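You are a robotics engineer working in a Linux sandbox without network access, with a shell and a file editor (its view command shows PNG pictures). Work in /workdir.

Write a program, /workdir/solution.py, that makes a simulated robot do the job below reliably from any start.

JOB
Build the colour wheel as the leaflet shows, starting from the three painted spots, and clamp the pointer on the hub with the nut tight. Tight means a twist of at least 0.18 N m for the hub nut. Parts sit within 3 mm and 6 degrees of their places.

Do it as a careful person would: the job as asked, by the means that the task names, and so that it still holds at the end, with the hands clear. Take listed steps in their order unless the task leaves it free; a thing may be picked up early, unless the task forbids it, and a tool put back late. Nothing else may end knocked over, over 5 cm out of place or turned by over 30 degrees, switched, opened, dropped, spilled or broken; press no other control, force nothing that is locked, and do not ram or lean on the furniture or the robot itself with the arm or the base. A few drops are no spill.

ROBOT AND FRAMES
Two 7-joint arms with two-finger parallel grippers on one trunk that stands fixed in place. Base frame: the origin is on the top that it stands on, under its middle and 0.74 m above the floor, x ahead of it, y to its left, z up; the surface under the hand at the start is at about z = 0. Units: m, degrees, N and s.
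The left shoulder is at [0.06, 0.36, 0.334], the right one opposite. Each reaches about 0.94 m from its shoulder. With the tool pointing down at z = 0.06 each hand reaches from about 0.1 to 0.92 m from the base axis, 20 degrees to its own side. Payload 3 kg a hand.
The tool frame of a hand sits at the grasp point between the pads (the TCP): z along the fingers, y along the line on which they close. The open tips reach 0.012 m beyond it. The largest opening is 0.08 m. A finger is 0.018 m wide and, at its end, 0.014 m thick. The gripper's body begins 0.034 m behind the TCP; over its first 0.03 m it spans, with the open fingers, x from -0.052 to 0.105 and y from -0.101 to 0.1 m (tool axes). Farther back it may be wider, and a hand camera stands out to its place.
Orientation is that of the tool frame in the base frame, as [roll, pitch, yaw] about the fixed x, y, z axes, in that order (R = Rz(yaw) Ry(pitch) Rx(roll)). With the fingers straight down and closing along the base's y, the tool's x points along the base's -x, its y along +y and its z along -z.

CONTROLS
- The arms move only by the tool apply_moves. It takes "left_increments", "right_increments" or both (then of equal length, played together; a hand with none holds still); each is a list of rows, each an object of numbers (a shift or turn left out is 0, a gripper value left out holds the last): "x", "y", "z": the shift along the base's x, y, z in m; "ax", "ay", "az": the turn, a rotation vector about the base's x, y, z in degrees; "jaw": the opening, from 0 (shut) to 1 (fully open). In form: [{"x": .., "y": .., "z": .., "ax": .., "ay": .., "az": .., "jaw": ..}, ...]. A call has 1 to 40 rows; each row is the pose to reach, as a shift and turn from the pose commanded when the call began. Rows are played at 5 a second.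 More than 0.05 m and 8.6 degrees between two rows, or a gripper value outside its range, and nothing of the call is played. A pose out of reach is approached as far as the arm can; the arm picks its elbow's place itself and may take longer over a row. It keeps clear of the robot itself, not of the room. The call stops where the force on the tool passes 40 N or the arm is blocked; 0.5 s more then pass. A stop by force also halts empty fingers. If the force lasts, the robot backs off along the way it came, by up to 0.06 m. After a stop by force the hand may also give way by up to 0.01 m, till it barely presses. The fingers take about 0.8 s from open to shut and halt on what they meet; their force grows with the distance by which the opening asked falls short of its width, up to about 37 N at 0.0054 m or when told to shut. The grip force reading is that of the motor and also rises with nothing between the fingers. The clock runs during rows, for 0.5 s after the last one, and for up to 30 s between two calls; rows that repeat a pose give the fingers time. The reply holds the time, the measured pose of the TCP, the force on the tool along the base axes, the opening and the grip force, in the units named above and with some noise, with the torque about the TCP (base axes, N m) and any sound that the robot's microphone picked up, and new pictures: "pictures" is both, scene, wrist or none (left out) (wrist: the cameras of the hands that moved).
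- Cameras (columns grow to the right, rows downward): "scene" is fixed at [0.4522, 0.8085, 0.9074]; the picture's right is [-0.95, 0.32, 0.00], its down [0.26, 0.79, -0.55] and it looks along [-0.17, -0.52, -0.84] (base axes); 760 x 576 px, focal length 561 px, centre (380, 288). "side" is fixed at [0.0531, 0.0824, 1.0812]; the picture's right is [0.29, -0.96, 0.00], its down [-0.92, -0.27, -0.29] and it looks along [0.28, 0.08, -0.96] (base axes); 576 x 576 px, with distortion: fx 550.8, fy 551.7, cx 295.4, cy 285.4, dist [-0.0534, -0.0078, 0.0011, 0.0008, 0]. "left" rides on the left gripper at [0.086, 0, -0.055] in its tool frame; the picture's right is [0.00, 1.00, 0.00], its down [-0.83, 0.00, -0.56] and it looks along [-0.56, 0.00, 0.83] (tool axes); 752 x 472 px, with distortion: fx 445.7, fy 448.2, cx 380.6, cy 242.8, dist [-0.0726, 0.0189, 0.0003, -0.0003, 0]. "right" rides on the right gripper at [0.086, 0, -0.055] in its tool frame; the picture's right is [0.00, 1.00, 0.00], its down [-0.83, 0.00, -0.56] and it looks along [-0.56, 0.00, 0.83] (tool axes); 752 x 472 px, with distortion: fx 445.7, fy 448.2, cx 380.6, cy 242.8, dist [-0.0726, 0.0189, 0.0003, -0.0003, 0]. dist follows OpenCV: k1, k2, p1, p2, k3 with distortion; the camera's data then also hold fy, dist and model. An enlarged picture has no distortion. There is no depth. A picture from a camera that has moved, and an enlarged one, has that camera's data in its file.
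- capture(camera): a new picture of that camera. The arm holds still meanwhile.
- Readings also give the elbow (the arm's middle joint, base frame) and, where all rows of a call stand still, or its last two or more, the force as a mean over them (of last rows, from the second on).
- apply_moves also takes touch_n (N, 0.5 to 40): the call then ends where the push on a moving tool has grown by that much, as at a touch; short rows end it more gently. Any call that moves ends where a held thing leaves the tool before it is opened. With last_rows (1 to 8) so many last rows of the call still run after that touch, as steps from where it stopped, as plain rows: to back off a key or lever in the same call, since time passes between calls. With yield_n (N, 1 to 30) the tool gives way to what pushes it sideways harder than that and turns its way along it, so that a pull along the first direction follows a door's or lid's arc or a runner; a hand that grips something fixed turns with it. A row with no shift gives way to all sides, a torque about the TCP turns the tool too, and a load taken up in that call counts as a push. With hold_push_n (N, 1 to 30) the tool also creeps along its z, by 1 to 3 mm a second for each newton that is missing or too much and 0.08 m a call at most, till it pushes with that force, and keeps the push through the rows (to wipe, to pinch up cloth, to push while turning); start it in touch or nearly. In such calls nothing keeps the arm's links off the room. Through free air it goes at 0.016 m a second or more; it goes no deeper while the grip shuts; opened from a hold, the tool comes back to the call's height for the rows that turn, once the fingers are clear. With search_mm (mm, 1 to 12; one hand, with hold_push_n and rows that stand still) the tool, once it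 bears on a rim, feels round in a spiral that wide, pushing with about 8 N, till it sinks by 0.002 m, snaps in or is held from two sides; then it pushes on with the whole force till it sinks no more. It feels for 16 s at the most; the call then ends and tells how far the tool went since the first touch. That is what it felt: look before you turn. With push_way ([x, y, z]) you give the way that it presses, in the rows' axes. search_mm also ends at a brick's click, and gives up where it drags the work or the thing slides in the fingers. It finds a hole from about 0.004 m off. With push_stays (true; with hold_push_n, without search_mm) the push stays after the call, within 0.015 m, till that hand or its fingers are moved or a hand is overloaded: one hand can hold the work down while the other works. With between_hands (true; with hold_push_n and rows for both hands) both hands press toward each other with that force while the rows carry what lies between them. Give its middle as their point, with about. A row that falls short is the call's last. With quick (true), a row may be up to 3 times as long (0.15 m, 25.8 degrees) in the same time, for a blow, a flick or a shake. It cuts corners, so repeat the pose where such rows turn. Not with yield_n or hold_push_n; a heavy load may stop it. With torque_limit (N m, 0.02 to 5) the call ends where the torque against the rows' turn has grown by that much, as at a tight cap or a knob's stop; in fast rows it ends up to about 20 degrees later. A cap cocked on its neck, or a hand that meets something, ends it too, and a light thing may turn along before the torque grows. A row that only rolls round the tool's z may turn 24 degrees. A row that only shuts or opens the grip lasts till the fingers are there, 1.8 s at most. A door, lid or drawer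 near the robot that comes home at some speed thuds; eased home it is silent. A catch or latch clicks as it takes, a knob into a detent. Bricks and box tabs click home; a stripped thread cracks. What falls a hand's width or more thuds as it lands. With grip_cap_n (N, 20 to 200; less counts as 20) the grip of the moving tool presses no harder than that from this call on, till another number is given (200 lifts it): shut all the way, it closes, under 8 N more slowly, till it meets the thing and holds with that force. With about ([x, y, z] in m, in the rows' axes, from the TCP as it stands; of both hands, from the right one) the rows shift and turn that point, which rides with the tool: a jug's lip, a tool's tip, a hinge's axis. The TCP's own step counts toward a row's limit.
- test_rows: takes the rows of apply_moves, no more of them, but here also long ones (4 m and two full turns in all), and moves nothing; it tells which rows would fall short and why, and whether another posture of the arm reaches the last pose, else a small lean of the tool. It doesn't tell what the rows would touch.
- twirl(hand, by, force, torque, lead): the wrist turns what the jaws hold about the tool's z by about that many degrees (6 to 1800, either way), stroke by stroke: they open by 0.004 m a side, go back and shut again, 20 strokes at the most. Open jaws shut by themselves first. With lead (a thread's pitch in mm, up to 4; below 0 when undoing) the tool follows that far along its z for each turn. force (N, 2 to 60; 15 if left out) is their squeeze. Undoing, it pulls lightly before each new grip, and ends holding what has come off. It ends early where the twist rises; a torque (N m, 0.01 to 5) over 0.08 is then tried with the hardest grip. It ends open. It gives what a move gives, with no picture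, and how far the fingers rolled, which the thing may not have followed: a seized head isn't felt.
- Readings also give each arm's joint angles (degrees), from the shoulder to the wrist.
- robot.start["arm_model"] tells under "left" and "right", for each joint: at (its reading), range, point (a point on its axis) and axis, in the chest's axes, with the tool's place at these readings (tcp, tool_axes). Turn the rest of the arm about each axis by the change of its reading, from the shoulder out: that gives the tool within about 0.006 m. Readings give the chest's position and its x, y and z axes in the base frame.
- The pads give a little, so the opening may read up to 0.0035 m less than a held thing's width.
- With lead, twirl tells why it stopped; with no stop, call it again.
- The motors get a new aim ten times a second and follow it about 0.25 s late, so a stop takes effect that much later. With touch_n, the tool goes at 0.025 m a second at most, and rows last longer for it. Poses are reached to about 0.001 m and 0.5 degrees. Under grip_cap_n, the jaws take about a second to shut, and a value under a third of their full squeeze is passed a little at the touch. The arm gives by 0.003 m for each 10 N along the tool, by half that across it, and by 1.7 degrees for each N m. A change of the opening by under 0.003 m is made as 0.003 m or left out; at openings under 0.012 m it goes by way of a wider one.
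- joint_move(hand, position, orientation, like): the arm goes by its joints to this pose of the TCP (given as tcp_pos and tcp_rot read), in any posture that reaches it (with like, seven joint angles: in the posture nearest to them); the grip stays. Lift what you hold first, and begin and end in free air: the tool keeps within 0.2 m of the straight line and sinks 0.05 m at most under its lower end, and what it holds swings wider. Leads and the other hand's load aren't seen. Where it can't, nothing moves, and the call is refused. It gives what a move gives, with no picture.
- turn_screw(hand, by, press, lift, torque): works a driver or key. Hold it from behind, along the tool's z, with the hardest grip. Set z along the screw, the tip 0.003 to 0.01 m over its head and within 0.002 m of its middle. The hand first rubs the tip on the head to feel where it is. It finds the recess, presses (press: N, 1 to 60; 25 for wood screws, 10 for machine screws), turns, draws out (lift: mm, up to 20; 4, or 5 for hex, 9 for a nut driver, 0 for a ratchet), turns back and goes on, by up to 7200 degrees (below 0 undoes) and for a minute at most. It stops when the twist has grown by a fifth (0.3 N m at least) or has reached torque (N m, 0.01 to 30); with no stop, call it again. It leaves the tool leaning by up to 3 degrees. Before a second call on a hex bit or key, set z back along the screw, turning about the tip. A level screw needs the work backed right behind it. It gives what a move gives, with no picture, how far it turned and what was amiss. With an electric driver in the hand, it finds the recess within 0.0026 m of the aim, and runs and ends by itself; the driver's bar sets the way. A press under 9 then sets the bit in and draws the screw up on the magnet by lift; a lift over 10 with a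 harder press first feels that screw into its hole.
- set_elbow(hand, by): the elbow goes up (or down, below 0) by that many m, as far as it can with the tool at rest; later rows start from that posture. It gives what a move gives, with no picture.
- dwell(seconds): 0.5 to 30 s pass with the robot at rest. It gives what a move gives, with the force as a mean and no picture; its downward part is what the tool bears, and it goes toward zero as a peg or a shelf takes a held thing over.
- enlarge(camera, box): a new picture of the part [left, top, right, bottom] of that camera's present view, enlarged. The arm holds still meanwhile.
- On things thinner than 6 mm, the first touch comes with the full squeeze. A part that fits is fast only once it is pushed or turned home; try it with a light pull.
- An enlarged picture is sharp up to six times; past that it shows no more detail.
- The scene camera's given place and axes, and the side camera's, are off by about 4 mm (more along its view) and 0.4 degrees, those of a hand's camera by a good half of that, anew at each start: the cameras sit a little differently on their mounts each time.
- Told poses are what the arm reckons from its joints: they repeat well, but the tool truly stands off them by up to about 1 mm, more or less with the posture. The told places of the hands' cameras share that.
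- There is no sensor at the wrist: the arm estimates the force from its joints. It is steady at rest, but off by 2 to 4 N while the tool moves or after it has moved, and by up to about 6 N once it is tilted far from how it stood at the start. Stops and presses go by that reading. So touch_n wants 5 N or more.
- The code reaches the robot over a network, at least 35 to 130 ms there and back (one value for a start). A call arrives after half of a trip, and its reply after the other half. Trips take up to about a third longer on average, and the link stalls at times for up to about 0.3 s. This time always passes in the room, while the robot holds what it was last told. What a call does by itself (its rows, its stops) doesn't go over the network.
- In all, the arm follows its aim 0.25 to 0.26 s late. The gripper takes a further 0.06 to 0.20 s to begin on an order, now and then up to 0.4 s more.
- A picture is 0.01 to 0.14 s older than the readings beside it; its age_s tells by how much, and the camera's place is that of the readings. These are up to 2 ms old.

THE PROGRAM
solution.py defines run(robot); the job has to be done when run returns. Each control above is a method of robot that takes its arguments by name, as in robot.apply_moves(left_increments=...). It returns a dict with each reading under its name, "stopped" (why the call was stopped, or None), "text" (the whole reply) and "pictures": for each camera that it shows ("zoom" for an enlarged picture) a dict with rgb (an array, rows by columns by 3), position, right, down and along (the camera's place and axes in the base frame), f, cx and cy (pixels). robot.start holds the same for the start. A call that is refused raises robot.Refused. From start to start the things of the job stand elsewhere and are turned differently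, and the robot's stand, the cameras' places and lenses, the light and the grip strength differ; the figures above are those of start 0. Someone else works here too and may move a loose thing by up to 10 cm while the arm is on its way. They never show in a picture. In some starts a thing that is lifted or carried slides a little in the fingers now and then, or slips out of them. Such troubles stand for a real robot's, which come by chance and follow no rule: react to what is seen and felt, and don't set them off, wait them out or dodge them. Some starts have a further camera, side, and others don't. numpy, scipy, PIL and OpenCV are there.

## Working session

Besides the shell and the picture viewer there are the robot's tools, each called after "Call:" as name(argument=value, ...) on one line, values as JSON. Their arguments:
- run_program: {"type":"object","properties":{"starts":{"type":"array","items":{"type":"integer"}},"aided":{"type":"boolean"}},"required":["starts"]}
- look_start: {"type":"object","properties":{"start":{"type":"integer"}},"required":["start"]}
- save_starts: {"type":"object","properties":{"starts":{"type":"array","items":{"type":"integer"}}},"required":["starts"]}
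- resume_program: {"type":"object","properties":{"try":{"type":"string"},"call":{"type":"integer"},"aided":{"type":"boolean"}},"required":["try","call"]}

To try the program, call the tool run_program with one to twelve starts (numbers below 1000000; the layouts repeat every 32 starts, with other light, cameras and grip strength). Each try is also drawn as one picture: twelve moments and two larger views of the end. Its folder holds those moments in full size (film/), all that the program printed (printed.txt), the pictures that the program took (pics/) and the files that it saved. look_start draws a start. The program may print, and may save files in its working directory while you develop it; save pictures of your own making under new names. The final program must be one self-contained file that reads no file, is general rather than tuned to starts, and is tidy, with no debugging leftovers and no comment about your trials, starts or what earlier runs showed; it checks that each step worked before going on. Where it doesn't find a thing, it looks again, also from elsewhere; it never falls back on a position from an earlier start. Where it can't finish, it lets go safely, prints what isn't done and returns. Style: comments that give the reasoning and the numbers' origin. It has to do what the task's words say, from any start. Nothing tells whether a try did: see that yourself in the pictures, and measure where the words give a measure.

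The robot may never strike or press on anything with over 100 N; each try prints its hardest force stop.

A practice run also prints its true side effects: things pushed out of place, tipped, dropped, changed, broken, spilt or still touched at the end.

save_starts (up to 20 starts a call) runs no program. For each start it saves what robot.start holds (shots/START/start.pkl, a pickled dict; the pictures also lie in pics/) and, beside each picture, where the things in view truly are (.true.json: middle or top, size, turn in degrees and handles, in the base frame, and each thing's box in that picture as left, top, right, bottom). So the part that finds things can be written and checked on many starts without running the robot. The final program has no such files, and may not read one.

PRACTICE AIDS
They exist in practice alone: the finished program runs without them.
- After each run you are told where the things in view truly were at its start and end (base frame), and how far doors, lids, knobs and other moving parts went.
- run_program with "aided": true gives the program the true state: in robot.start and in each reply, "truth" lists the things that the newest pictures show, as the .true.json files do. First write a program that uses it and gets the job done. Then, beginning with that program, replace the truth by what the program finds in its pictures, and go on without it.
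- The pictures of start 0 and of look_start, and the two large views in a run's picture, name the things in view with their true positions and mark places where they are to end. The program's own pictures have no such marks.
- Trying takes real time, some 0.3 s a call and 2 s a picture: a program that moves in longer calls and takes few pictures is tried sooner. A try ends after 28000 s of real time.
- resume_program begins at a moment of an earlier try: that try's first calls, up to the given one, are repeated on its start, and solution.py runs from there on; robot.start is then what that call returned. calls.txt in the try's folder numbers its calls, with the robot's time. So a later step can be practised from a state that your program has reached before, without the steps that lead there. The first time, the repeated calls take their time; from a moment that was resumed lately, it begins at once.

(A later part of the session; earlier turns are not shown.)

```bash
cd /workdir && sed -n 400,700p src/80_job.py
```

```text
        if arm is None:
            raise Stuck("no hand can turn the nut")
        arm.set_jaw(grip.width + JAW_PLAY)
        view = arm.look()
        self.follow_disc(view, 0.002)
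        goal = self.disc @ self.places["nut"]
        fit = max((fit_part(view, NUT, raised(goal, height) @ spin(yaw), (0.0005, 0.0005, 0.002, 0.5, 0.5, 5),
                            0.003, view.unhidden()) for height in (0, 0.0035, 0.007) for yaw in (0, 10, 20)),
                  key=lambda fit: fit.quality * fit.support)
        pose = fit.pose
        self.note("nut", view, pose=pose, q=fit.quality, goal=goal)
        if fit.quality < 0.7:
            self.loose["nut"] = self.disc @ self.seated.pop("nut")
            raise Setback("the nut is not on the stud")
        tool = goal @ spin(heading(pose) - heading(goal)) @ grip.tool
        tool = tool @ spin(NUT.period * round(wrap(heading(tool) - heading(arm.pose)) / NUT.period))
        left, lead = pose[2, 3] - goal[2, 3], PITCH * STROKE / 360
        while left > lead + 0.0005:  # the picture gives the height to 0.5 mm
            self.stroke(arm, raised(tool, left), [STROKE])
            left -= lead
        # Up to four more turns, in quarters. The nut must stand fast in two of them.
        quarters = (self.stroke(arm, raised(tool, max(left - k * PITCH / 4, 0)), [9] * 10) for k in range(16))
        fast = any(quarters) and any(quarters)
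        arm.rise()
        self.tight = fast and self.sits(arm, "nut")
        if not self.tight:
            raise Setback("the nut does not come tight on the pointer")

    def set_down(self, arm):
        """Put the held part on the table, if possible so that it can go from there to its place."""
        name, room = self.handled, self.room(arm)
        wanted = self.seatable(name, self.disc)
        poses = (pose for pose in self.free_spots(name)
                 if descent_cost(arm, room, pose @ self.grip.tool, self.grip.width + JAW_PLAY) is not None)
        poses = list(itertools.islice(poses, 40))
        handy = (pose for pose in poses
                 if (self.plan(name, pose) if wanted else next(self.picks(name, pose), None)))
        for pose in itertools.chain(itertools.islice(handy, 3), poses[:3]):
            tool = pose @ self.grip.tool
            if self.go(arm, [(0, approach(tool))]) is not None:
                break
        else:
            raise Setback(f"there is no place to put the {name} down")
        if self.disturbed(arm):
            return
        arm.slide(raised(tool, 0.02))
        left = arm.lower(tool, 0.006)  # beside the mat the table is 4 mm lower
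        self.note("put", None, name=name, pose=pose, left=left * 1e3)
        self.loose[name] = raised(pose, left + 0.002)
        self.let_go(arm, JAW_PLAY)

    def meetings(self, giver, taker, part):
        """Ways for the hands to face each other, as (cost, giver's poses, taker's poses, taker's grip)."""
        shape, side = SHAPES[self.handled], np.sign(giver.chain.shoulder[1])
        # On a tile the hands meet tip to tip. On the thinner nut they reach past each other, crosswise.
        grips = [grip for grip in GRIPS[shape]
                 if grip.cost < 1 and (shape is not NUT or abs((part @ grip.tool)[1, 1]) < 0.1)]
        rooms = self.room(giver), self.room(taker)
        for x, yaw, roll, grip in itertools.product((0.43, 0.36), (0, 25, -25), range(15, 360, 30), grips):
            # Midway between the arms, and high enough for a hand on its side to clear the wheel.
            give = frame((x, 0, 0.19)) @ spin(yaw) @ spin(90 * side, X) @ spin(roll)
            take = give @ part @ grip.tool
            lines = [give, give @ APART], [take @ APART, take @ frame(-0.06 * Z)]
            cost = sum(min((cost for cost, _ in arm.postures(room, line)), default=np.inf)
                       if hand_clearance(room, line, hand_points(FULL_JAW)).min() > 0.02 else np.inf
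                       for arm, room, line in zip((giver, taker), rooms, lines))
            if cost < np.inf:
                yield cost, *lines, grip

    def turn_over(self, giver):
        """Pass the held part to the other hand, which takes it from the opposite side."""
        taker, shape = self.arms[giver is self.arms[0]], SHAPES[self.handled]
        thickness = (UPTURNED_NUT if shape is NUT else shape).thickness
        part = inv(self.grip.tool) @ frame(-thickness * Z) @ spin(180, X)  # its true top, in the tool frame
        ways = list(self.meetings(giver, taker, part))
        taken = self.go(giver, [way[:2] for way in ways])
        self.note("meet", None, ways=len(ways), cost=taken is not None and ways[taken][0], q=giver.q, pose=giver.pose)
        if taken is None:
            raise Setback(f"the hands cannot meet to turn the {self.handled} over")
        _, _, line, grip = ways[taken]
        holder, self.busy = giver, taker
        try:
            if self.go(taker, [(0, line)]) is None:
                raise Setback(f"the other hand cannot come up to the {self.handled}")
            taker.set_jaw(grip.width + 2 * JAW_PLAY)
            taker.slide(line[1])
            view = taker.look()
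            spread = (0.002, 0.002, 0.002, 1, 1, 0.5)  # the errors of two arms and a grip add up
            fit = fit_part(view, shape, giver.pose @ part, spread, 0.005, view.unhidden())
            self.note("offered", view, q=fit.quality, pose=fit.pose, d=unscrew(inv(giver.pose @ part) @ fit.pose) * [1e3, 1e3, 1e3, 1, 1, 1], jq=taker.q)
            tool = (fit.pose if fit.quality > SURE else giver.pose @ part) @ grip.tool
            taker.slide(tool @ frame(-0.015 * Z))
            taker.play(taker.rows(tool, 0.003), touch_n=TOUCH)
            self.note("met", None, off=unscrew(inv(tool) @ taker.pose) * [1e3, 1e3, 1e3, 1, 1, 1], force=taker.force)
            taker.set_jaw(0)
            self.note("took", None, d=(taker.opening - grip.width) * 1e3, force=taker.force)
            if distance(taker.pose, tool) > 0.004 or abs(taker.opening - grip.width) > 0.004:
                raise Setback(f"the other hand did not get hold of the {self.handled}")
            taker.load = place(inv(grip.tool), shape.body)
            holder, self.busy, self.grip, self.upturned = taker, giver, grip, False
        finally:  # either way, the hand without the part goes to rest
            self.busy.release(grip.width + 2 * JAW_PLAY)
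            if distance(giver.pose, taker.pose) < 0.15:
                self.busy.slide(self.busy.pose @ APART)
            self.park(self.busy)
            self.busy = holder

    def turn_disc(self, angle):
        """Turn the disc on its mat, by the six-sided rib round the hub."""
        width = 2 * RINGS[TINT][1] + RIB
        ways = []
        for arm, k in itertools.product(self.arms, range(6)):
            grip = spin(30 + 60 * k) @ frame((FLOOR + TIP) * Z) @ DOWN
            hover = raised(self.disc @ grip, 0.001 - FLOOR)
            if descent_cost(arm, self.room(arm), hover, width + JAW_PLAY) is not None:
                poses = approach(hover) + [hover @ spin(-a) for a in np.linspace(0, angle, 10)]
                ways += [(cost + 15 * (arm is not self.busy), arm, grip, poses)
                         for cost, _ in arm.postures(self.room(arm), poses)[:1]]
        for _, arm, grip, poses in sorted(ways, key=lambda way: way[0]):
            if self.go(arm, [(0, poses)]) is not None:
                break
        else:
            raise Stuck("no hand gets at the disc to turn it")
        self.handled = None
        arm.set_jaw(width + JAW_PLAY)
        self.follow_disc(arm.look())
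        arm.slide(raised(self.disc @ grip, 0.012))
        left = arm.lower(self.disc @ grip, 0.002)
        self.note("rib", None, left=left * 1e3, angle=angle)
        if left > 0.002:
            raise Setback("the fingers did not get down beside the rib")
        arm.slide(raised(arm.pose, 0.0012))
        arm.set_jaw(0)
        self.note("rib shut", None, d=(arm.opening - width) * 1e3)
        before = arm.pose
        if abs(arm.opening - width) < 0.005:
            arm.play(arm.rows(frame(before[:3, 3]) @ spin(angle) @ frame(rot=before[:3, :3])))
        self.disc = self.disc @ spin(wrap(heading(arm.pose) - heading(before)))
        self.note("turned", None, d=(arm.opening - width) * 1e3, by=wrap(heading(arm.pose) - heading(before)))
        arm.set_jaw(width + JAW_PLAY)
        arm.rise()
        self.follow_disc(arm.look(), 0.002)

    def best_turn(self, names, headings):
        """The turn to one of these headings that brings most of these parts' places into reach.

        A place counts fully only if it stays in reach 10 degrees to either side.
        """
        headings = np.r_[headings[0] - 10, headings, headings[-1] + 10]
        angles = wrap(headings + self.home - heading(self.disc))
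        reach = np.array([[self.seatable(name, self.disc @ spin(a)) for name in names] for a in angles])
        safe = reach[:-2] & reach[1:-1] & reach[2:]
        score = reach[1:-1].sum(1) + safe.sum(1) - np.abs(headings[1:-1]) / 200
        self.note("turns", None, score=score, angles=angles)
        return angles[1 + score.argmax()]

    # ---- the course of the work

    def advance(self, names):
        """Do the next thing that brings one of these parts nearer to its place."""
        arm = self.busy
        if arm and arm.load is not None:
            if self.upturned and self.grip.firm:
                return self.turn_over(arm)
            fit = self.handled in names and self.grip.firm
            seats = fit and self.seats(self.handled, arm, self.grip, self.disc, self.room(arm))
            return self.seat(arm, seats) if seats else self.set_down(arm)
        for name in PARTS.keys() - self.loose.keys() - self.seated.keys():
            return self.hunt(name)
        if strays := [name for name, pose in self.loose.items() if self.on_disc(pose) and name not in names]:
            return self.make_way(strays)
        # The disc must end within 30 degrees of how it lay. The tints will cover the rib that it
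        # is turned by, so it goes back before them.
        late = SHAPES[names[0]] is not HUE
        headings = np.arange(-20, 21, 10) if late else np.arange(-120, 121, 10)
        if late and abs(wrap(heading(self.disc) - self.home)) > 25:
            return self.turn_disc(self.best_turn(names, headings))
        ready = [name for name in names if self.seatable(name, self.disc)]
        if not ready:
            return self.turn_disc(self.best_turn(names, headings))
        for name in ready:
            if plan := self.plan(name, self.loose[name]):
                return self.pick(name, *plan[1:])
        self.make_way(ready)

    def lift(self, name):
        """Take a part with any grip that fits, to put it down elsewhere. False if none does."""
        way = next(self.picks(name, self.loose[name], False), None)
        if way:
            self.pick(name, *way[1:])
        return way is not None

    def make_way(self, names):
        """None of these parts can go straight to its place: shift one, or a neighbour of it."""
        if any(self.lift(name) for name in names):
            return
        for name, other in itertools.product(names, self.loose):
            if (distance(self.loose[name], self.loose[other]) < 0.12
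                    and next(self.picks(name, self.loose[name], False, [other]), None) and self.lift(other)):
                return
        for name in names:
            for shift, others in self.drags(name):
                if self.lift(others[0]) if others else self.drag(name, shift):
                    return
        self.handled = names[0]
        raise Setback(f"no hand gets at the {names[0]}")

    def inspect(self, names):
        """Check seated parts from above; a doubtful one gets a look from two more sides."""
        arm, doubtful = self.busy or self.arms[0], list(names)
        for yaws in ((90, 60, 120), (0, 180, 330, 210), (270, 240, 300)):
            point = np.mean([(self.disc @ self.seated[name])[:3, 3] for name in doubtful], 0)
            if view := self.look_at(arm, point, 0.3 if len(doubtful) > 1 else 0.2, yaws):
                self.follow_disc(view, 0.002)
                doubtful = [name for name in doubtful if self.proud(view, name) == np.inf]
            if not doubtful:
                return
        self.reject(doubtful)

    def reject(self, names):
        """Count parts as loose again that were found out of their places."""
        clamped = "nut" in self.seated
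        # Unless it is clamped, the pointer comes off again, to let the hand get at the tiles.
        for name in names + ["pointer"] * (not clamped):
            if name in self.seated:
                self.loose[name] = self.disc @ self.seated.pop(name)
        if clamped and not self.seated.keys() >= {"pointer", "nut"}:
            raise Stuck("the pointer is clamped out of its place")
        self.handled = names[0]
        raise Setback(f"the {self.handled} is not in its place")

    def take_stock(self):
        """After a setback: get clear, then find the disc and the part in question again."""
        arm, name = self.busy or self.arms[0], self.handled
        last = self.loose.get(name, arm.pose)[:3, 3]
        if arm.pose[2, 3] < CARRY + 0.03:
            arm.rise()
        self.find_disc(arm)
        if arm.load is not None or name is None or name in self.seated:
            return
        # A part that slipped out right above its place has most likely dropped into it.
        spot = (self.disc @ self.places[name])[:3, 3]
        above = name not in self.loose and np.linalg.norm((last - spot)[:2]) < 0.02
        close_looks = [(0, [camera_over(spot, 0.15, yaw, 34)]) for yaw in range(0, 360, 30)]
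        if above and self.go(arm, close_looks) is not None:
            self.confirm(arm, name, self.places[name])
        else:
            self.hunt(name, last)

    def attempt(self, action, *arguments):
        """Do an action; after a setback take stock and do it anew, as long as the work gets on."""
        for tries in itertools.count():
            self.idle = self.idle + 1 if len(self.seated) <= self.most else 0
            self.most = max(self.most, len(self.seated))
            try:
                if self.idle > PATIENCE:
                    raise Stuck(self.trouble)
                if tries:
                    self.take_stock()
                return action(*arguments)
            except Setback as setback:
                self.trouble = str(setback)
                self.note("SETBACK", None, why=str(setback))

    def prepare(self):
        """Get the hands out of the way and take in the table."""
        for arm in self.arms:
            # The hands may start close to the leaflet, which leans away: back and up is free.
            x, y, z = arm.pose[:3, 3]
            arm.play(arm.rows(frame((min(x, 0.44), y, max(z, 0.36)), arm.pose[:3, :3])))
            arm.rest = arm.q
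        self.busy = self.arms[1]  # so that it is sent to rest before the other one moves
        self.attempt(self.survey)
        self.home = heading(self.disc)

    def build(self):
        """The leaflet's steps in their order; all that is in place is checked after each."""
        for count in range(1, len(STEPS) + 1):
            while self.attempt(self.work_on, STEPS[:count]):
                pass

    def work_on(self, steps):
        """One action on the first unfinished step; once none is left, a check of all. False if done."""
        self.note("state", None)
        for step in steps:
            if names := [name for name in step if name not in self.seated]:
                self.advance(names)
                return True
        if "nut" in self.seated and not self.tight:
            self.tighten()
            return True
        self.inspect(self.seated)
        return False

    def wind_up(self):
        """Lay down what is still held, at worst straight below the hand, and get the hand clear."""
        if (arm := self.busy) is None:
            return
        with suppress(Setback):
            if arm.load is not None:
                self.set_down(arm)
```

```bash
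cd /workdir && cat > dev/m1.py <<'E'
import sys,glob,cv2,numpy as np
run,a,b,out=sys.argv[1],int(sys.argv[2]),int(sys.argv[3]),sys.argv[4]
fs=[f for f in sorted(glob.glob(f'runs/{run}/pics/*.png')) if a<=int(f.split('/')[-1][:3])<=b and ('left' in f or 'right' in f)]
ims=[]
for f in fs:
    im=cv2.resize(cv2.imread(f),None,fx=.4,fy=.4,interpolation=cv2.INTER_AREA)
    cv2.putText(im,f.split('/')[-1][:5],(3,16),0,.55,(255,255,255),2); ims.append(im)
c=5; h,w=ims[0].shape[:2]; M=np.zeros((-(-len(ims)//c)*h,c*w,3),np.uint8)
for k,i in enumerate(ims): M[k//c*h:k//c*h+h,k%c*w:k%c*w+w]=i
cv2.imwrite(out,M); print(len(ims))
E
python3 dev/m1.py 052_start3081 409 999 dev/m_a.png
```

```text
31
```

View /workdir/dev/m_a.png

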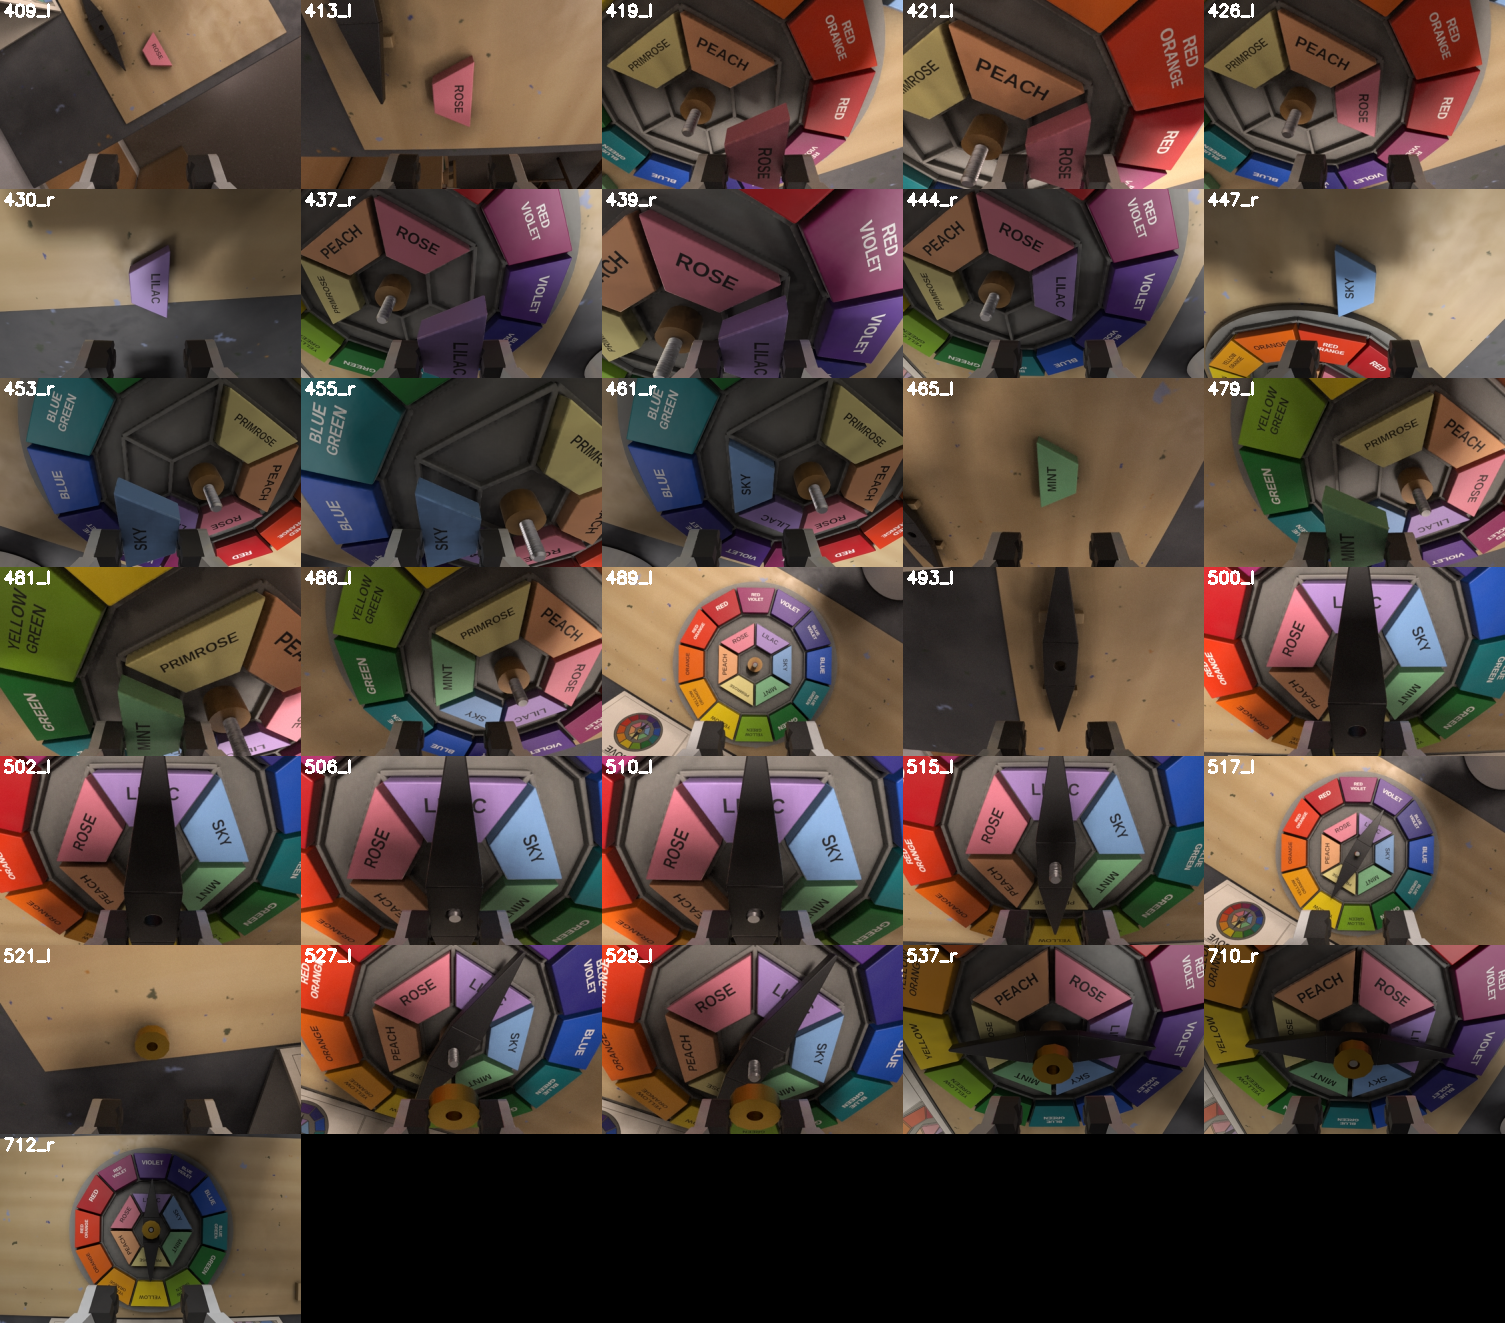

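```bash
cd /workdir && python3 dev/m1.py 052_start3081 240 408 dev/m_a.png
```

```text
37
```

View /workdir/dev/m_a.png

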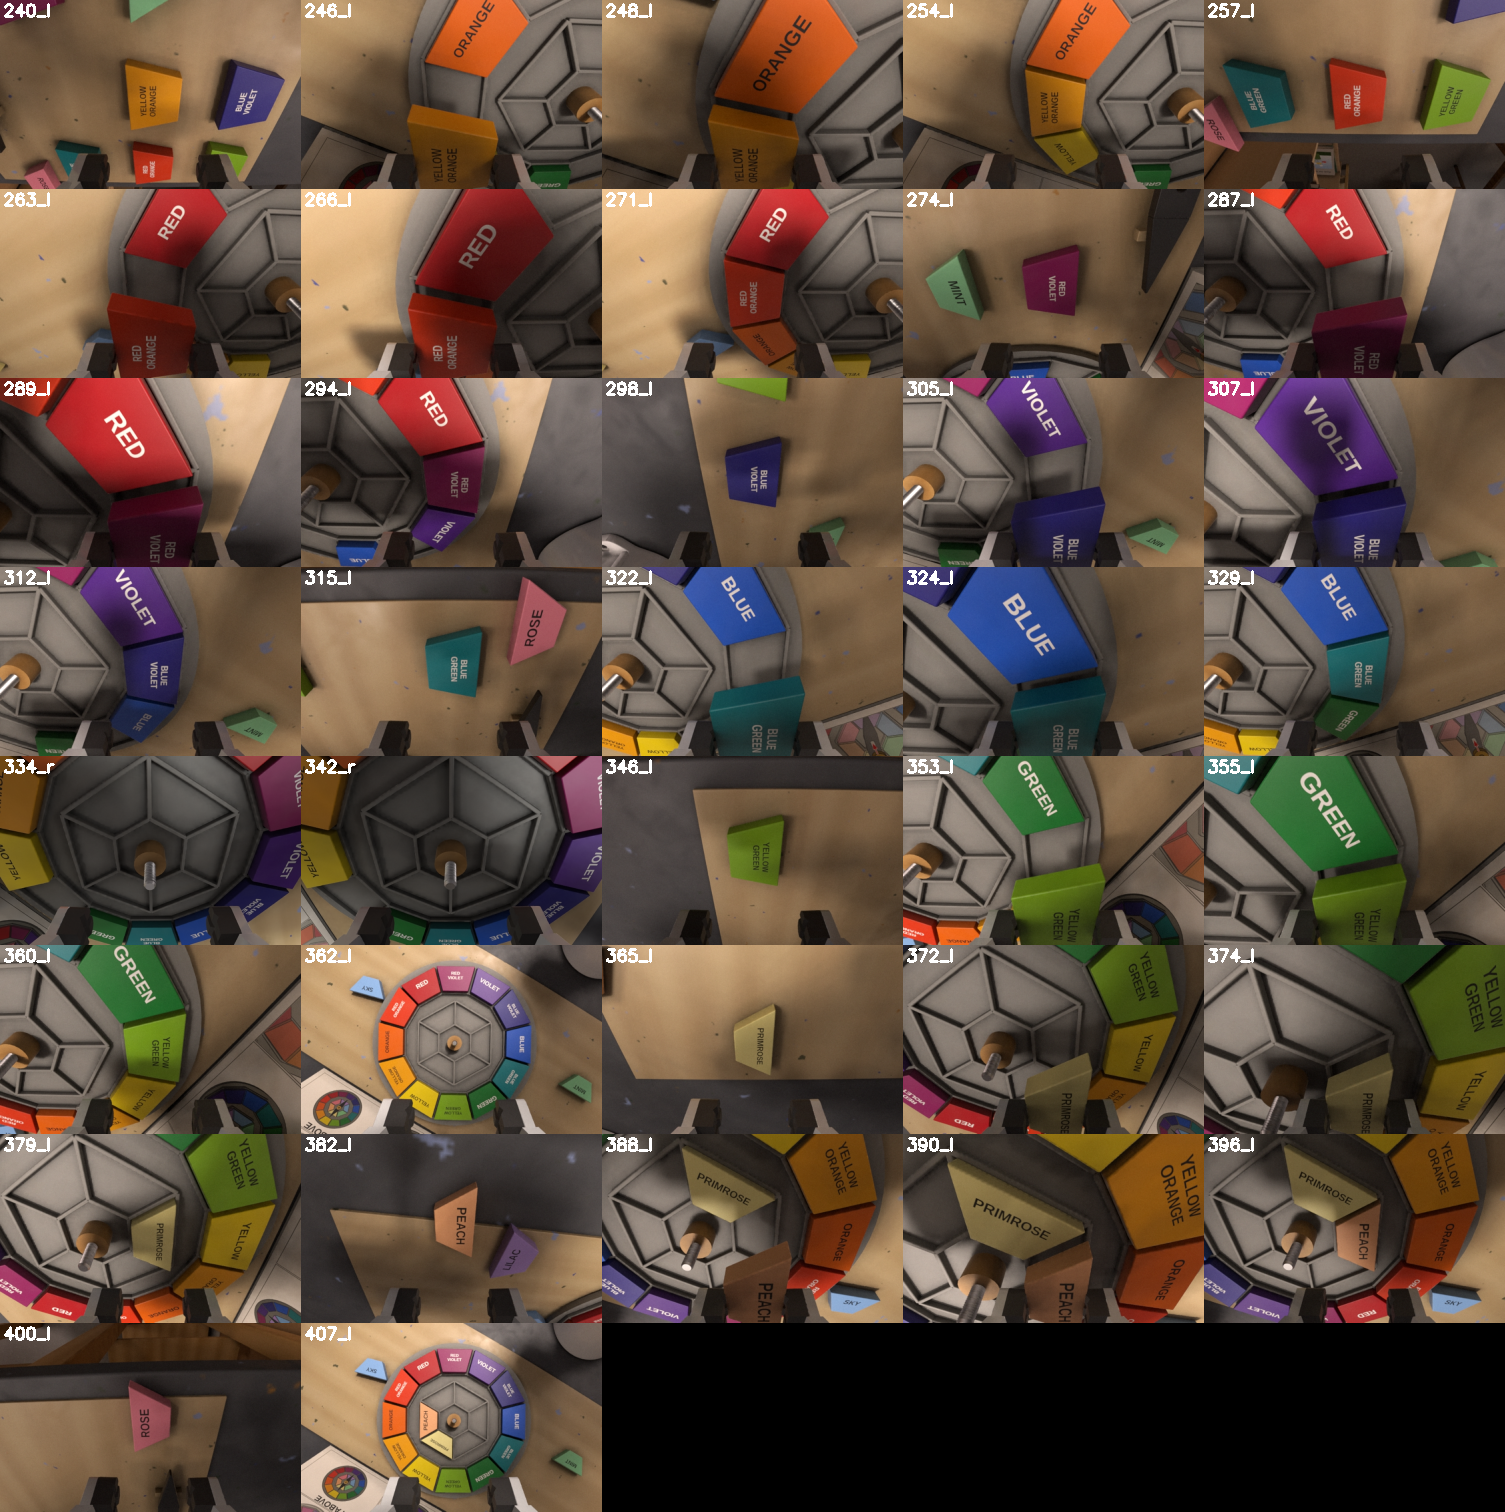

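Call:
save_starts(starts=[3081])

```text
shots/3081: start.pkl, pics/000_scene.true.json, pics/000_right.true.json, pics/000_left.true.json, pics/000_side.true.json
```

```bash
cd /workdir && cat src/70_scene.py; sed -n 1,90p src/50_view.py
```

```text
# ---------------------------------------------------------------------------- what lies where

# The leaflet's steps. The hues run round the disc in the order of PARTS, from yellow by way of
# red to blue, and each tint lies inside the hue that it is made from.
STEPS = (("yellow", "red", "blue"), ("orange", "violet", "green"),
         ("yellow-orange", "red-orange", "red-violet", "blue-violet", "blue-green", "yellow-green"),
         ("primrose", "peach", "rose", "lilac", "sky", "mint"), ("pointer",), ("nut",))
RIB_HEIGHT = 0.0174  # of the ribs' tops above the table: mat, disc and rib together
RESTS = 0.008        # height of the two rests that the pointer is laid out on
SURE = 0.82          # fit quality; a tile fitted the wrong way round reaches about 0.75
# What a part may lie on, as heights above the mat: the mat, a pocket, the ribs, seated tiles.
LEVELS = (0.0, FLOOR - MAT, -MAT, FLOOR - MAT + HUE.thickness)


def places(sense):
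    """Each part's pose in the disc's frame; sense is 1 where red lies anticlockwise of yellow."""
    found = {"pointer": frame((BOSS[1] + POINTER.thickness) * Z),
             "nut": frame((BOSS[1] + POINTER.thickness + NUT.thickness) * Z)}
    for shape, (sides, inner, outer) in RINGS.items():
        for k, name in enumerate(name for name in PARTS if SHAPES[name] is shape):
            found[name] = (spin(sense * k * 360 / sides)
                           @ frame(((inner + outer) / 2, 0, FLOOR + shape.thickness)))
    return found


def colour_miss(name, colour):
    """How unlike a part's colour a measured chroma is; up to about 3 for the part itself."""
    _, hue, saturation = PARTS[name]
    if saturation == 0:
        return abs(colour) / 0.1
    turned = wrap(np.degrees(np.angle(colour)) - hue)
    # Glare washes a colour out but keeps its hue.
    faded = np.log((abs(colour) + 0.02) / (saturation + 0.02))
    return np.hypot(turned / (2 + 1 / saturation), faded / 0.22)


def camera_over(point, height, yaw, tip):
    """The tool pose from which the camera sees a point; at tip = 34 the tool is upright."""
    return frame(point) @ spin(yaw) @ spin(-tip, X) @ frame(height * Z) @ spin(180, X) @ inv(CAMERA)


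class Scene:
    """What is known of the table, and the looking that keeps it up to date."""

    def __init__(self, robot):
        self.robot = robot
        self.arms = [Arm(robot, "left"), Arm(robot, "right")]
        self.busy = None     # the arm that is away from its resting place
        self.disc = None     # the disc's pose
        self.leaflet = None  # the leaflet's pose
        self.places = {}     # name: pose in the disc's frame where the part belongs
        self.loose = {}      # name: pose where it was last seen
        self.seated = {}     # name: pose in the disc's frame where it was put

    def note(self, *a, **k):
        pass

    # ---- the room

    def parts(self, disc):
        """The poses of all parts that are loose or seated, with the disc at a given pose."""
        return {**self.loose, **{name: disc @ pose for name, pose in self.seated.items()}}

    def room(self, arm, without=(), disc=None):
        """The obstacles for one arm. Till they are measured, leaflet and parts get a wide berth."""
        other = self.arms[arm is self.arms[0]]
        disc = self.disc if disc is None else disc
        # A busy arm is sent to rest before the other one moves.
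        room = MAST + FENCE + [arm.column] + other.as_obstacles(other.rest if other is self.busy else other.q)
        if self.leaflet is None:
            sheet = np.r_[lattice([0.45], (-2, 2), [0]), lattice([0.6], (-2, 2), [0.3])]
        else:
            sheet = place(self.leaflet, lattice([0], np.array([-0.5, 0.5]) * LEAFLET[0], (0, LEAFLET[1])))
        back = sheet[:, 0].max() + 0.03  # the wall stands just behind the leaflet
        room += [Solid(np.r_[sheet, sheet * (0, 1, 1) + back * X, sheet * (0, 1, 0) + back * X], 0.005),
                 Solid(lattice((back, 2), (-2, 2), (-1, 2)))]
        if disc is None:
            return room + [Solid(lattice((-2, 2), (-2, 2), (-1, 0.06)))]
        # Beside the mat the table is lower, as the height of a part that lies there tells.
        floors = [pose[2, 3] - SHAPES[name].thickness for name, pose in self.loose.items() if name in without]
        room.append(Solid(lattice((-2, 2), (-2, 2), (-1, min([disc[2, 3] + MAT, *floors])))))
        for radius, top in ((DISC_RADIUS, 0), BOSS, STUD):
            room.append(Solid(place(disc, np.r_[ring(radius, 24) + top * Z, ring(radius, 24) + MAT * Z])))
        return room + [Solid(place(pose, SHAPES[name].corners))
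                       for name, pose in self.parts(disc).items() if name not in without]

    def go(self, arm, plans):
        """Move one arm, after sending the other to rest. Returns the index of the plan taken."""
        if self.busy not in (None, arm):
            self.park(self.busy)
        self.busy = arm
        return arm.travel(self.room(arm), plans)

    def park(self, arm):
        """Rest an arm, raised and turned away from the work."""
        base, room = arm.chain.shoulder * (1, 1, 0), self.room(arm)
        poses = [frame(base) @ spin(away * np.sign(base[1])) @ frame((0.36, 0, 0.34)) @ DOWN
                 for away in range(70, 0, -15)]
        gaps = hand_clearance(room, poses, hand_points(FULL_JAW))
        if arm.travel(room, [(30 * k, [pose]) for k, pose in enumerate(poses) if gaps[k] > 0.015]) is None:
            raise Setback(f"the {arm.side} arm finds no way to its resting place")
        arm.rest, self.busy = arm.q, None

    def look_at(self, arm, point, height, yaws=range(0, 360, 30), tips=(0, 17, 34)):
        """A picture of a point from the handiest of several sides, or None if none is in reach."""
        tips = tips if arm.load is None else (34,)
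        plans = [(tips.index(tip) * 20, [camera_over(point, height, yaw, tip)])
                 for yaw in yaws for tip in tips]
        return None if self.go(arm, plans) is None else arm.look()

    # ---- the disc

    def covers(self, view, without=None):
        """The bodies that may hide the wheel in a view: the hub, its parts, and the hand's load."""
        bodies = [] if view.arm.load is None else [place(view.tool, view.arm.load)]
        if without == "nut":
            return bodies
        bodies += [place(self.disc, np.r_[ring(radius, 8) + top * Z, ring(radius, 8)])
                   for radius, top in (BOSS, STUD)[without == "pointer":]]
        return bodies + [place(self.disc @ pose, SHAPES[name].corners) for name, pose in self.seated.items()
                         if SHAPES[name] not in RINGS and name != without]

    def match_disc(self, view, disc, reach):
        """Matches of the ribs that are still to be seen, and of the tiles seated between them."""
        covers = self.covers(view)
        tiles = [(SHAPES[name], pose) for name, pose in self.seated.items() if SHAPES[name] in RINGS]
        bodies = [place(disc @ pose, shape.corners) for shape, pose in tiles]
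        found = [match_ribs(view, disc, reach, view.unhidden(covers + bodies))]
        unhidden = view.unhidden(covers)
        for shape, pose in tiles:
            edges = match_edges(view, shape, disc @ pose, reach, unhidden, False)
            found.append(replace(edges, points=place(pose, edges.points)))
        return Matches(view, *(np.concatenate([getattr(m, key) for m in found])
                               for key in ("points", "pixels", "normals")),
                       sum(m.sought for m in found), np.concatenate([m.telling for m in found]))

    def fit_disc(self, view, guess, slack=0.001):
        """The disc's pose as this view shows it, or None where it is not near the guess."""
        step = np.zeros(6)
        for reach in (3 * slack, 2 * slack, 0.0012, 0.0008):
            found = self.match_disc(view, guess @ screw(step), reach)
            if len(found.points) < 25:
                self.note("disc few", view, n=len(found.points))
                return None
            step = solve(lambda s: found.misses(guess @ screw(s)),
                         (slack, slack, slack / 2, 0.1, 0.1, 400 * slack), step)
        pose = guess @ screw(step)
        # Seated tiles lie up to 0.6 mm off the middle of their pockets.
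        allowed = 1 + 0.0006 / view.pixel_size(pose[:3, 3]) * (found.points[:, 2] > 0.001)
        quality = found.confirmed(pose, allowed)
        self.note("disc", view, n=found.sought, q=quality, step=step * [1e3, 1e3, 1e3, 1, 1, 1])
        return pose if quality > 0.6 else None

    def follow_disc(self, view, slack=0.001):
        """Take the disc's pose from the newest view, which shares the arm's present error."""
        pose = self.fit_disc(view, levelled(self.disc, RIB_HEIGHT), slack)
        if pose is None:
            raise Setback("the disc is not where it was")
        self.disc = pose

    def search_disc(self, view):
        """Find the disc anew in a view. The three primaries tell its turn: their spots or tiles."""
        for guess in search(view, RIB_POINTS, RIB_ACROSS, 60, RIB_HEIGHT, 0.1)[:3]:
            options = []
            for sense, k in itertools.product((-1, 1), range(6)):
                disc, layout = guess @ spin(60 * k), self.places or places(sense)
                misses = []
                for name in STEPS[0]:
                    spot = disc @ layout[name] @ frame((0 if name in self.seated else -HUE.thickness) * Z)
                    points = place(spot, ring(0.015 if name in self.seated else 0.005, 12))
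                    if view.shows(points, view.unhidden()).all():
                        colour = np.median(view.sample(view.project(points)[:, None]), (0, 1))
                        misses.append(abs(view.tone(colour) - 0.7 * np.exp(1j * np.radians(PARTS[name][1]))))
                if len(misses) >= 2:
                    options.append((np.mean(misses), disc, layout))
            miss, disc, layout = min(options, key=lambda option: option[0], default=(1, None, None))
            before, self.disc = self.disc, disc
            self.disc = self.fit_disc(view, disc, 0.003) if miss < 0.35 else None
            if self.disc is not None:
                self.places = layout
                return True
            self.disc = before
        return False

    def find_disc(self, arm):
        """Look for the disc where it was, then all over the table in front of the robot."""
        spots = [] if self.disc is None else [(self.disc[:3, 3], 0.33)]
        for point, height in spots + [((0.33, y, 0), 0.45) for y in (0.25, 0, 0.5, -0.25)]:
            view = self.look_at(arm, point, height)
            if view and self.search_disc(view):
                return view
        raise Setback("the disc is not to be seen")

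    def calibrate(self, arm):
        """Find how the camera really sits on the hand, and its white, from views of the disc.

        Views from all sides separate the camera's sideways offset from the disc's place, and
        views at two slants do so for the offset along the tool.
        """
        views = [self.look_at(arm, self.disc[:3, 3], height, range(yaw - 30, yaw + 31, 15), tips)
                 for yaw, height, tips in ((90, 0.3, (0, 17)), (0, 0.2, (34, 17)), (270, 0.24, (0, 17, 34)),
                                           (180, 0.2, (34, 17)), (90, 0.17, (34,)))]
        views = [view for view in views if view]
        poses = [self.fit_disc(view, self.disc, 0.003) for view in views]
        found = [self.match_disc(v, pose, 0.001) for v, pose in zip(views, poses) if pose is not None]
        if len(found) < max(len(views) - 1, 3):
            raise Setback(f"the {arm.side} camera gets too few good views of the disc")
        level = levelled(self.disc, RIB_HEIGHT)
        # Unknowns: the disc; the mount, which is stated to be off by about 3 mm and 0.3 degrees;
        # and for each view the arm's own error of about 0.3 mm.
        spread = ([0.005, 0.005, 0.0004, 0.05, 0.05, 1] + [0.003, 0.003, 0.005, 0.3, 0.3, 0.3]
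                  + [0.0003] * 3 * len(found))
        x = solve(lambda x: np.concatenate([
            m.misses(frame(x[12 + 3 * k:15 + 3 * k]) @ level @ screw(x[:6]), m.view.told @ screw(x[6:12]))
            for k, m in enumerate(found)]), spread, noise=0.3)
        self.disc, arm.mount = level @ screw(x[:6]), x[6:12]
        self.note("mount", None, n=len(found), mount=arm.mount * [1e3, 1e3, 1e3, 1, 1, 1], disc=unscrew(self.disc) * [1e3, 1e3, 1e3, 1, 1, 1])
        grey = np.concatenate([m.view.sample(m.pixels[:, None])[:, 0] for m in found])
        arm.white = np.median(grey[grey.max(1) < 245], 0)

    def proud(self, view, name, close=False):
        """How far a part's highest corner stands above its place; infinite if it is not there.

        The height shows only from close by.
        """
        shape, goal = SHAPES[name], self.disc @ self.seated[name]
        play, twist = (0.001, 2) if shape in RINGS else (0.0004, 15 if shape is NUT else 4)
        rise, tip = (0.002, 3 if shape in RINGS else 1) if close else (0.0002, 0.1)
        fit = fit_part(view, shape, goal, (play, play, rise, tip, tip, twist), 0.003,
                       view.unhidden(self.covers(view, name)), False)
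        off = inv(goal) @ fit.pose
        lift = (place(off, shape.top) - shape.top)[:, 2].max()
        self.note("check", view, name=name, q=fit.quality, pose=fit.pose, lift=lift * 1e3, d=unscrew(off) * [1e3, 1e3, 1e3, 1, 1, 1], close=close)
        # A little stricter than the 3 mm and 6 degrees that the job allows.
        there = (fit.quality > 0.6 and np.linalg.norm(off[:2, 3]) < 0.0025
                 and (shape is NUT or abs(heading(off)) < 5))
        return lift if there else np.inf

    def sits(self, arm, name):
        """Whether the part that the hand has just left lies flat in its place.

        One picture gives the height to about 1 mm, so in doubt one from another side is added.
        """
        view = arm.look()
        self.follow_disc(view, 0.002)
        if SHAPES[name] in RINGS and view.blank(SHAPES[name], self.disc @ self.seated[name]):
            return False
        heights = [self.proud(view, name, True)]
        if heights[0] > 0.002:
            yaws = heading(view.pose) + np.array([180, 140, -140, 100, -100, 60, -60])
            if view := self.look_at(arm, (self.disc @ self.seated[name])[:3, 3], 0.15, yaws, (34,)):
                self.follow_disc(view, 0.002)
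                heights.append(self.proud(view, name, True))
        heights = [height for height in heights if height < np.inf]
        return bool(heights) and np.mean(heights) < 0.0027  # caught on a rib, a corner is 4.2 mm too high

    # ---- the loose parts

    def resting(self, shape):
        """The height of a part's top as it lies on the mat."""
        return self.disc[2, 3] + MAT + shape.thickness

    def on_disc(self, pose):
        return np.linalg.norm((pose - self.disc)[:2, 3]) < DISC_RADIUS

    def fit_lying(self, view, shape, guess, unhidden, may_roll=True):
        """Fit a loose part. It cannot reach into what bears it, and a pocket hides its lower edges."""
        roll = 0.05 if not may_roll else 1 if shape is POINTER else 4  # the narrow pointer hardly shows it
        sunk = self.on_disc(guess) and guess[2, 3] < self.disc[2, 3] + shape.thickness - 0.002
        fit = fit_part(view, shape, guess, (0.003, 0.003, 0.002, roll, 4, 5), 0.004, unhidden, not sunk)
        floor = self.disc[2, 3] + FLOOR if self.on_disc(fit.pose) else 0
        return replace(fit, pose=raised(fit.pose, max(floor - place(fit.pose, shape.corners)[:, 2].min(), 0)))

    def fit_close(self, view, shape, known):
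        """Fit a loose part in a close view. One that fell may lie propped up on something."""
        unhidden = view.unhidden()

        def best(heights, tilts):
            guesses = [known] + [levelled(known, height) @ spin(tilt, axis)
                                 for height in heights for tilt in tilts for axis in ring(1, 8)]
            return best_fit(self.fit_lying(view, shape, guess, unhidden) for guess in guesses)

        fit = best([known[2, 3] + 0.005], [20])
        if fit.quality < 0.9:  # from afar, the height of a tilted part is mostly misjudged
            fit = best(self.resting(shape) + np.array([0.003, 0.011, 0.019]), [20, 40])
        if shape is POINTER:
            # Its shadow may pass for its side and suggest a roll. A real roll shows a whole further edge.
            flat = best_fit(self.fit_lying(view, shape, levelled(fit.pose) @ frame(shift), unhidden, False)
                            for shift in lattice([0], (0, -0.002, 0.002), (0, -0.004, 0.004)))
            if flat.quality > SURE and 1.3 * flat.support > fit.support:
                return flat
        return fit

    def notice(self, views, levels=(None,), names=PARTS):
        """Look for the parts in some views and record where they lie. Returns the names found.

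        Where no levels are given, the parts are taken to lie on the mat, the pointer on its rests.
        """
        seen = []
        wanted = {SHAPES[name] for name in names if name not in self.seated}
        shapes = [shape for shape in GRIPS if shape in wanted]
        for view, shape, level in itertools.product(views, shapes, levels):
            unhidden = view.unhidden()
            level = RESTS * (shape is POINTER) if level is None else level
            kin = [name for name in PARTS if SHAPES[name] is shape]
            for guess in search(view, shape.edge, shape.outward, shape.period,
                                self.resting(shape) + level, 0.35)[:40]:
                colour = view.colour(shape, guess, unhidden)
                tone = view.tone(colour)
                if (min(colour_miss(name, tone) for name in kin) > 4
                        or shape is POINTER and colour.max() > 0.7 * view.arm.white.max()
                        or shape is NUT and self.on_mark(guess)):
                    continue
                fit = self.fit_lying(view, shape, guess, unhidden)
                share = view.shows(place(fit.pose, shape.edge), unhidden).mean()
                if fit.quality > SURE and share > 0.7:
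                    seen.append((fit.quality + 0.2 * share, shape, fit.pose, tone))
        distinct = []
        for item in sorted(seen, key=lambda item: -item[0]):
            if all(np.linalg.norm((item[2] - other[2])[:2, 3]) > 0.02 for other in distinct):
                distinct.append(item)
        known = self.parts(self.disc)

        def unlikeness(name, shape, pose, tone):
            """Nearness to its last place settles close colours, and nobody moves a part over 0.1 m."""
            moved = distance(known[name], pose) if name in known else 0.05
            ruled_out = moved > 0.13 or SHAPES[name] is not shape
            return colour_miss(name, tone) - 2 * (moved < 0.02) + 9 * ruled_out

        # Each name goes to one thing only.
        cost = np.array([[unlikeness(name, *item[1:]) for name in PARTS]
                         for item in distinct]).reshape(-1, len(PARTS))
        found = []
        for i, j in zip(*linear_sum_assignment(np.minimum(cost, 5))):
            name = list(PARTS)[j]
            if cost[i, j] < 4 and name not in self.seated:
                self.loose[name] = distinct[i][2]
                found.append(name)
                self.note("part", None, name=name, pose=distinct[i][2], cost=cost[i, j], q=distinct[i][0], tone=(np.degrees(np.angle(distinct[i][3])), abs(distinct[i][3])))
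        return found

    def on_mark(self, pose):
        """The boss and the painted spots are as round and as wide as the nut."""
        marks = [self.disc] + [self.disc @ self.places[name] for name in STEPS[0]]
        return any(np.linalg.norm((pose - mark)[:2, 3]) < 0.01 for mark in marks)

    def patches(self, view, name):
        """Patches of a part's colour that no other part accounts for, as (miss, pose with x along it)."""
        others = [place(pose, SHAPES[other].corners) for other, pose in self.parts(self.disc).items()]
        rgb = cv2.blur(view.rgb, (5, 5))
        miss = colour_miss(name, view.tone(rgb))
        alike = (miss < 2) * view.unhidden(others)
        if name == "pointer":  # it is at most 0.4 times as bright as the disc
            alike = ndimage.binary_opening(alike * (rgb.max(2) < 0.5 * view.arm.white.max()))
        else:  # pieces that a glint divides are joined
            alike = ndimage.binary_closing(ndimage.binary_opening(alike), np.ones((15, 15)))
        shortest, longest = (0.11, 0.19) if name == "pointer" else (0.018, 0.085)
        labels, count = ndimage.label(alike)
        for label in range(1, count + 1):
            height = self.resting(SHAPES[name]) + 0.015  # about that of a part on edge
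            points = view.ground(np.argwhere(labels == label)[:, ::-1], height)
            spreads, axes = np.linalg.eigh(np.cov(points[:, :2].T))
            pose = frame(points.mean(0)) @ spin(np.degrees(np.arctan2(axes[1, 1], axes[0, 1])))
            width, length = np.sqrt(12 * spreads)  # of a rectangle with these spreads
            if shortest < length < longest and 0.006 < width < 0.06 and not self.on_mark(pose):
                yield np.median(miss[labels == label]), pose

    def survey(self):
        """Find the disc, calibrate both cameras on it, and find the leaflet and the parts."""
        views = [self.find_disc(self.arms[0])]
        for arm, side in zip(self.arms, (1, -1)):
            self.calibrate(arm)
            if self.leaflet is None:
                views.append(self.look_at(arm, self.disc[:3, 3] + 0.2 * X, 0.42, (90, 75, 105), (34, 17)))
                self.leaflet = find_leaflet([view for view in views if view], self.disc)
                self.note("leaflet", None, pose=self.leaflet)
            views += [self.look_at(arm, self.disc[:3, 3] + (x, side * 0.3, 0), 0.36, (90, 270))
                      for x in (0.06, -0.08)]
        self.notice([view for view in views if view])


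# ---------------------------------------------------------------------------- pictures

FAINT = 0.04  # a weaker change of colour from pixel to pixel, as a share, may be mere grain


class View:
    """One picture of a hand camera."""

    def __init__(self, arm, picture):
        self.arm, self.tool = arm, arm.pose
        axes = np.array([picture[key] for key in ("right", "down", "along")], float).T
        self.told = frame(picture["position"], Rotation.from_matrix(axes).as_matrix())
        self.focal = np.array([picture["f"], picture.get("fy", picture["f"])], float)
        self.centre = np.array([picture["cx"], picture["cy"]], float)
        self.lens = np.array(picture.get("dist", np.zeros(5)), float)
        self.rgb = picture["rgb"].astype(np.float32)
        self.size = np.array(self.rgb.shape[1::-1])
        self.fingers = [place(self.tool, finger) for finger in fingers(arm.opening + 0.001)]

    @property
    def pose(self):
        return self.told @ screw(self.arm.mount)

    def project(self, points, pose=None):
        local = place(inv(self.pose if pose is None else pose), points)
        x, y = np.moveaxis(local[..., :2] / np.maximum(local[..., 2:], 1e-3), -1, 0)
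        k1, k2, p1, p2, k3 = self.lens
        r = np.minimum(x * x + y * y, 1.6)  # the lens model folds back far outside the picture
        gain = 1 + r * (k1 + r * (k2 + r * k3))
        bent = [x * gain + 2 * p1 * x * y + p2 * (r + 2 * x * x),
                y * gain + 2 * p2 * x * y + p1 * (r + 2 * y * y)]
        return np.clip(np.stack(bent, -1) * self.focal + self.centre, -1e4, 1e4)

    def ground(self, pixels, height):
        """Where the rays through some pixels meet a level plane."""
        flat = (np.array(pixels, float).reshape(-1, 1, 2) - self.centre) / self.focal
        flat = cv2.undistortPoints(flat, np.eye(3), self.lens).reshape(-1, 2)
        rays, eye = np.c_[flat, np.ones(len(flat))] @ self.pose[:3, :3].T, self.pose[:3, 3]
        return eye + rays * (height - eye[2]) / np.minimum(rays[:, 2:], -1e-3)

    def sample(self, pixels, image=None):
        image = self.rgb if image is None else image
        grid = pixels.reshape(len(pixels), -1, 2).astype(np.float32)
        return cv2.remap(image, grid, None, cv2.INTER_LINEAR).reshape(pixels.shape[:-1] + image.shape[2:])

    def outline(self, corners):
        """A mask of the pixels that a convex body covers."""
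        hull = cv2.convexHull(np.round(self.project(corners)).astype(np.int32))
        return cv2.fillConvexPoly(np.zeros(self.rgb.shape[:2], np.uint8), hull, 1)

    def unhidden(self, bodies=()):
        """A mask that is 1 off the picture's border, the fingers and the given bodies."""
        hidden = np.pad(np.zeros(self.size[::-1] - 2, np.uint8), 1, constant_values=1)
        for corners in [*self.fingers, *bodies]:
            hidden |= self.outline(corners)
        return 1.0 - cv2.dilate(hidden, np.ones((7, 7))).astype(np.float32)

    def shows(self, points, unhidden):
        return self.sample(self.project(points)[:, None], unhidden)[:, 0] > 0.99

    def colour(self, shape, pose, unhidden):
        """The colour of a part's top, taken near its edge, where there is no lettering."""
        points = place(pose, shape.edge - 0.003 * shape.outward)
        points = points[self.shows(points, unhidden)]
        return np.median(self.sample(self.project(points)[:, None]), (0, 1)) if len(points) else np.zeros(3)

    def blank(self, shape, pose):
        """Whether a tile shows its unlettered back. Letters have a contrast of over 7 %, grain under 2 %."""
        grey, pixel = self.rgb.mean(2) + 10, self.pixel_size(pose[:3, 3])
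        fine, broad = (cv2.GaussianBlur(grey, (0, 0), width / pixel) for width in (0.0004, 0.0015))
        face = self.outline(place(pose, 0.7 * shape.top)) * self.unhidden() > 0
        return face.any() and np.percentile(np.abs(fine / broad - 1)[face], 90) < 0.045

    def tone(self, rgb):
        """A colour as a complex number, freed of the camera's cast: hue as angle, saturation as length."""
        rgb = rgb / self.arm.white * self.arm.white.mean()
        return rgb @ np.exp(2j * np.pi / 3 * np.arange(3)) / (rgb.max(-1) + 1)

    def slopes(self, points, across, along, reach, unhidden):
        """Colour slopes on short lines that cross an edge at the given points.

        Returns the points' pixels, the lines' directions, the offsets along them (pixels),
        the slopes (points x offsets x colours; zero where hidden) and the colours themselves.
        """
        pixels = self.project(points)
        tangent = unit(self.project(points + 1e-3 * along) - pixels)
        normal = tangent[:, ::-1] * (1, -1)
        normal *= np.sign(dot(normal, self.project(points + 1e-3 * across) - pixels))[:, None]
        offsets = np.arange(-int(2 * reach) - 8, int(2 * reach) + 9) / 2
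        grid = (pixels[:, None, None] + offsets[:, None, None] * normal[:, None, None]
```

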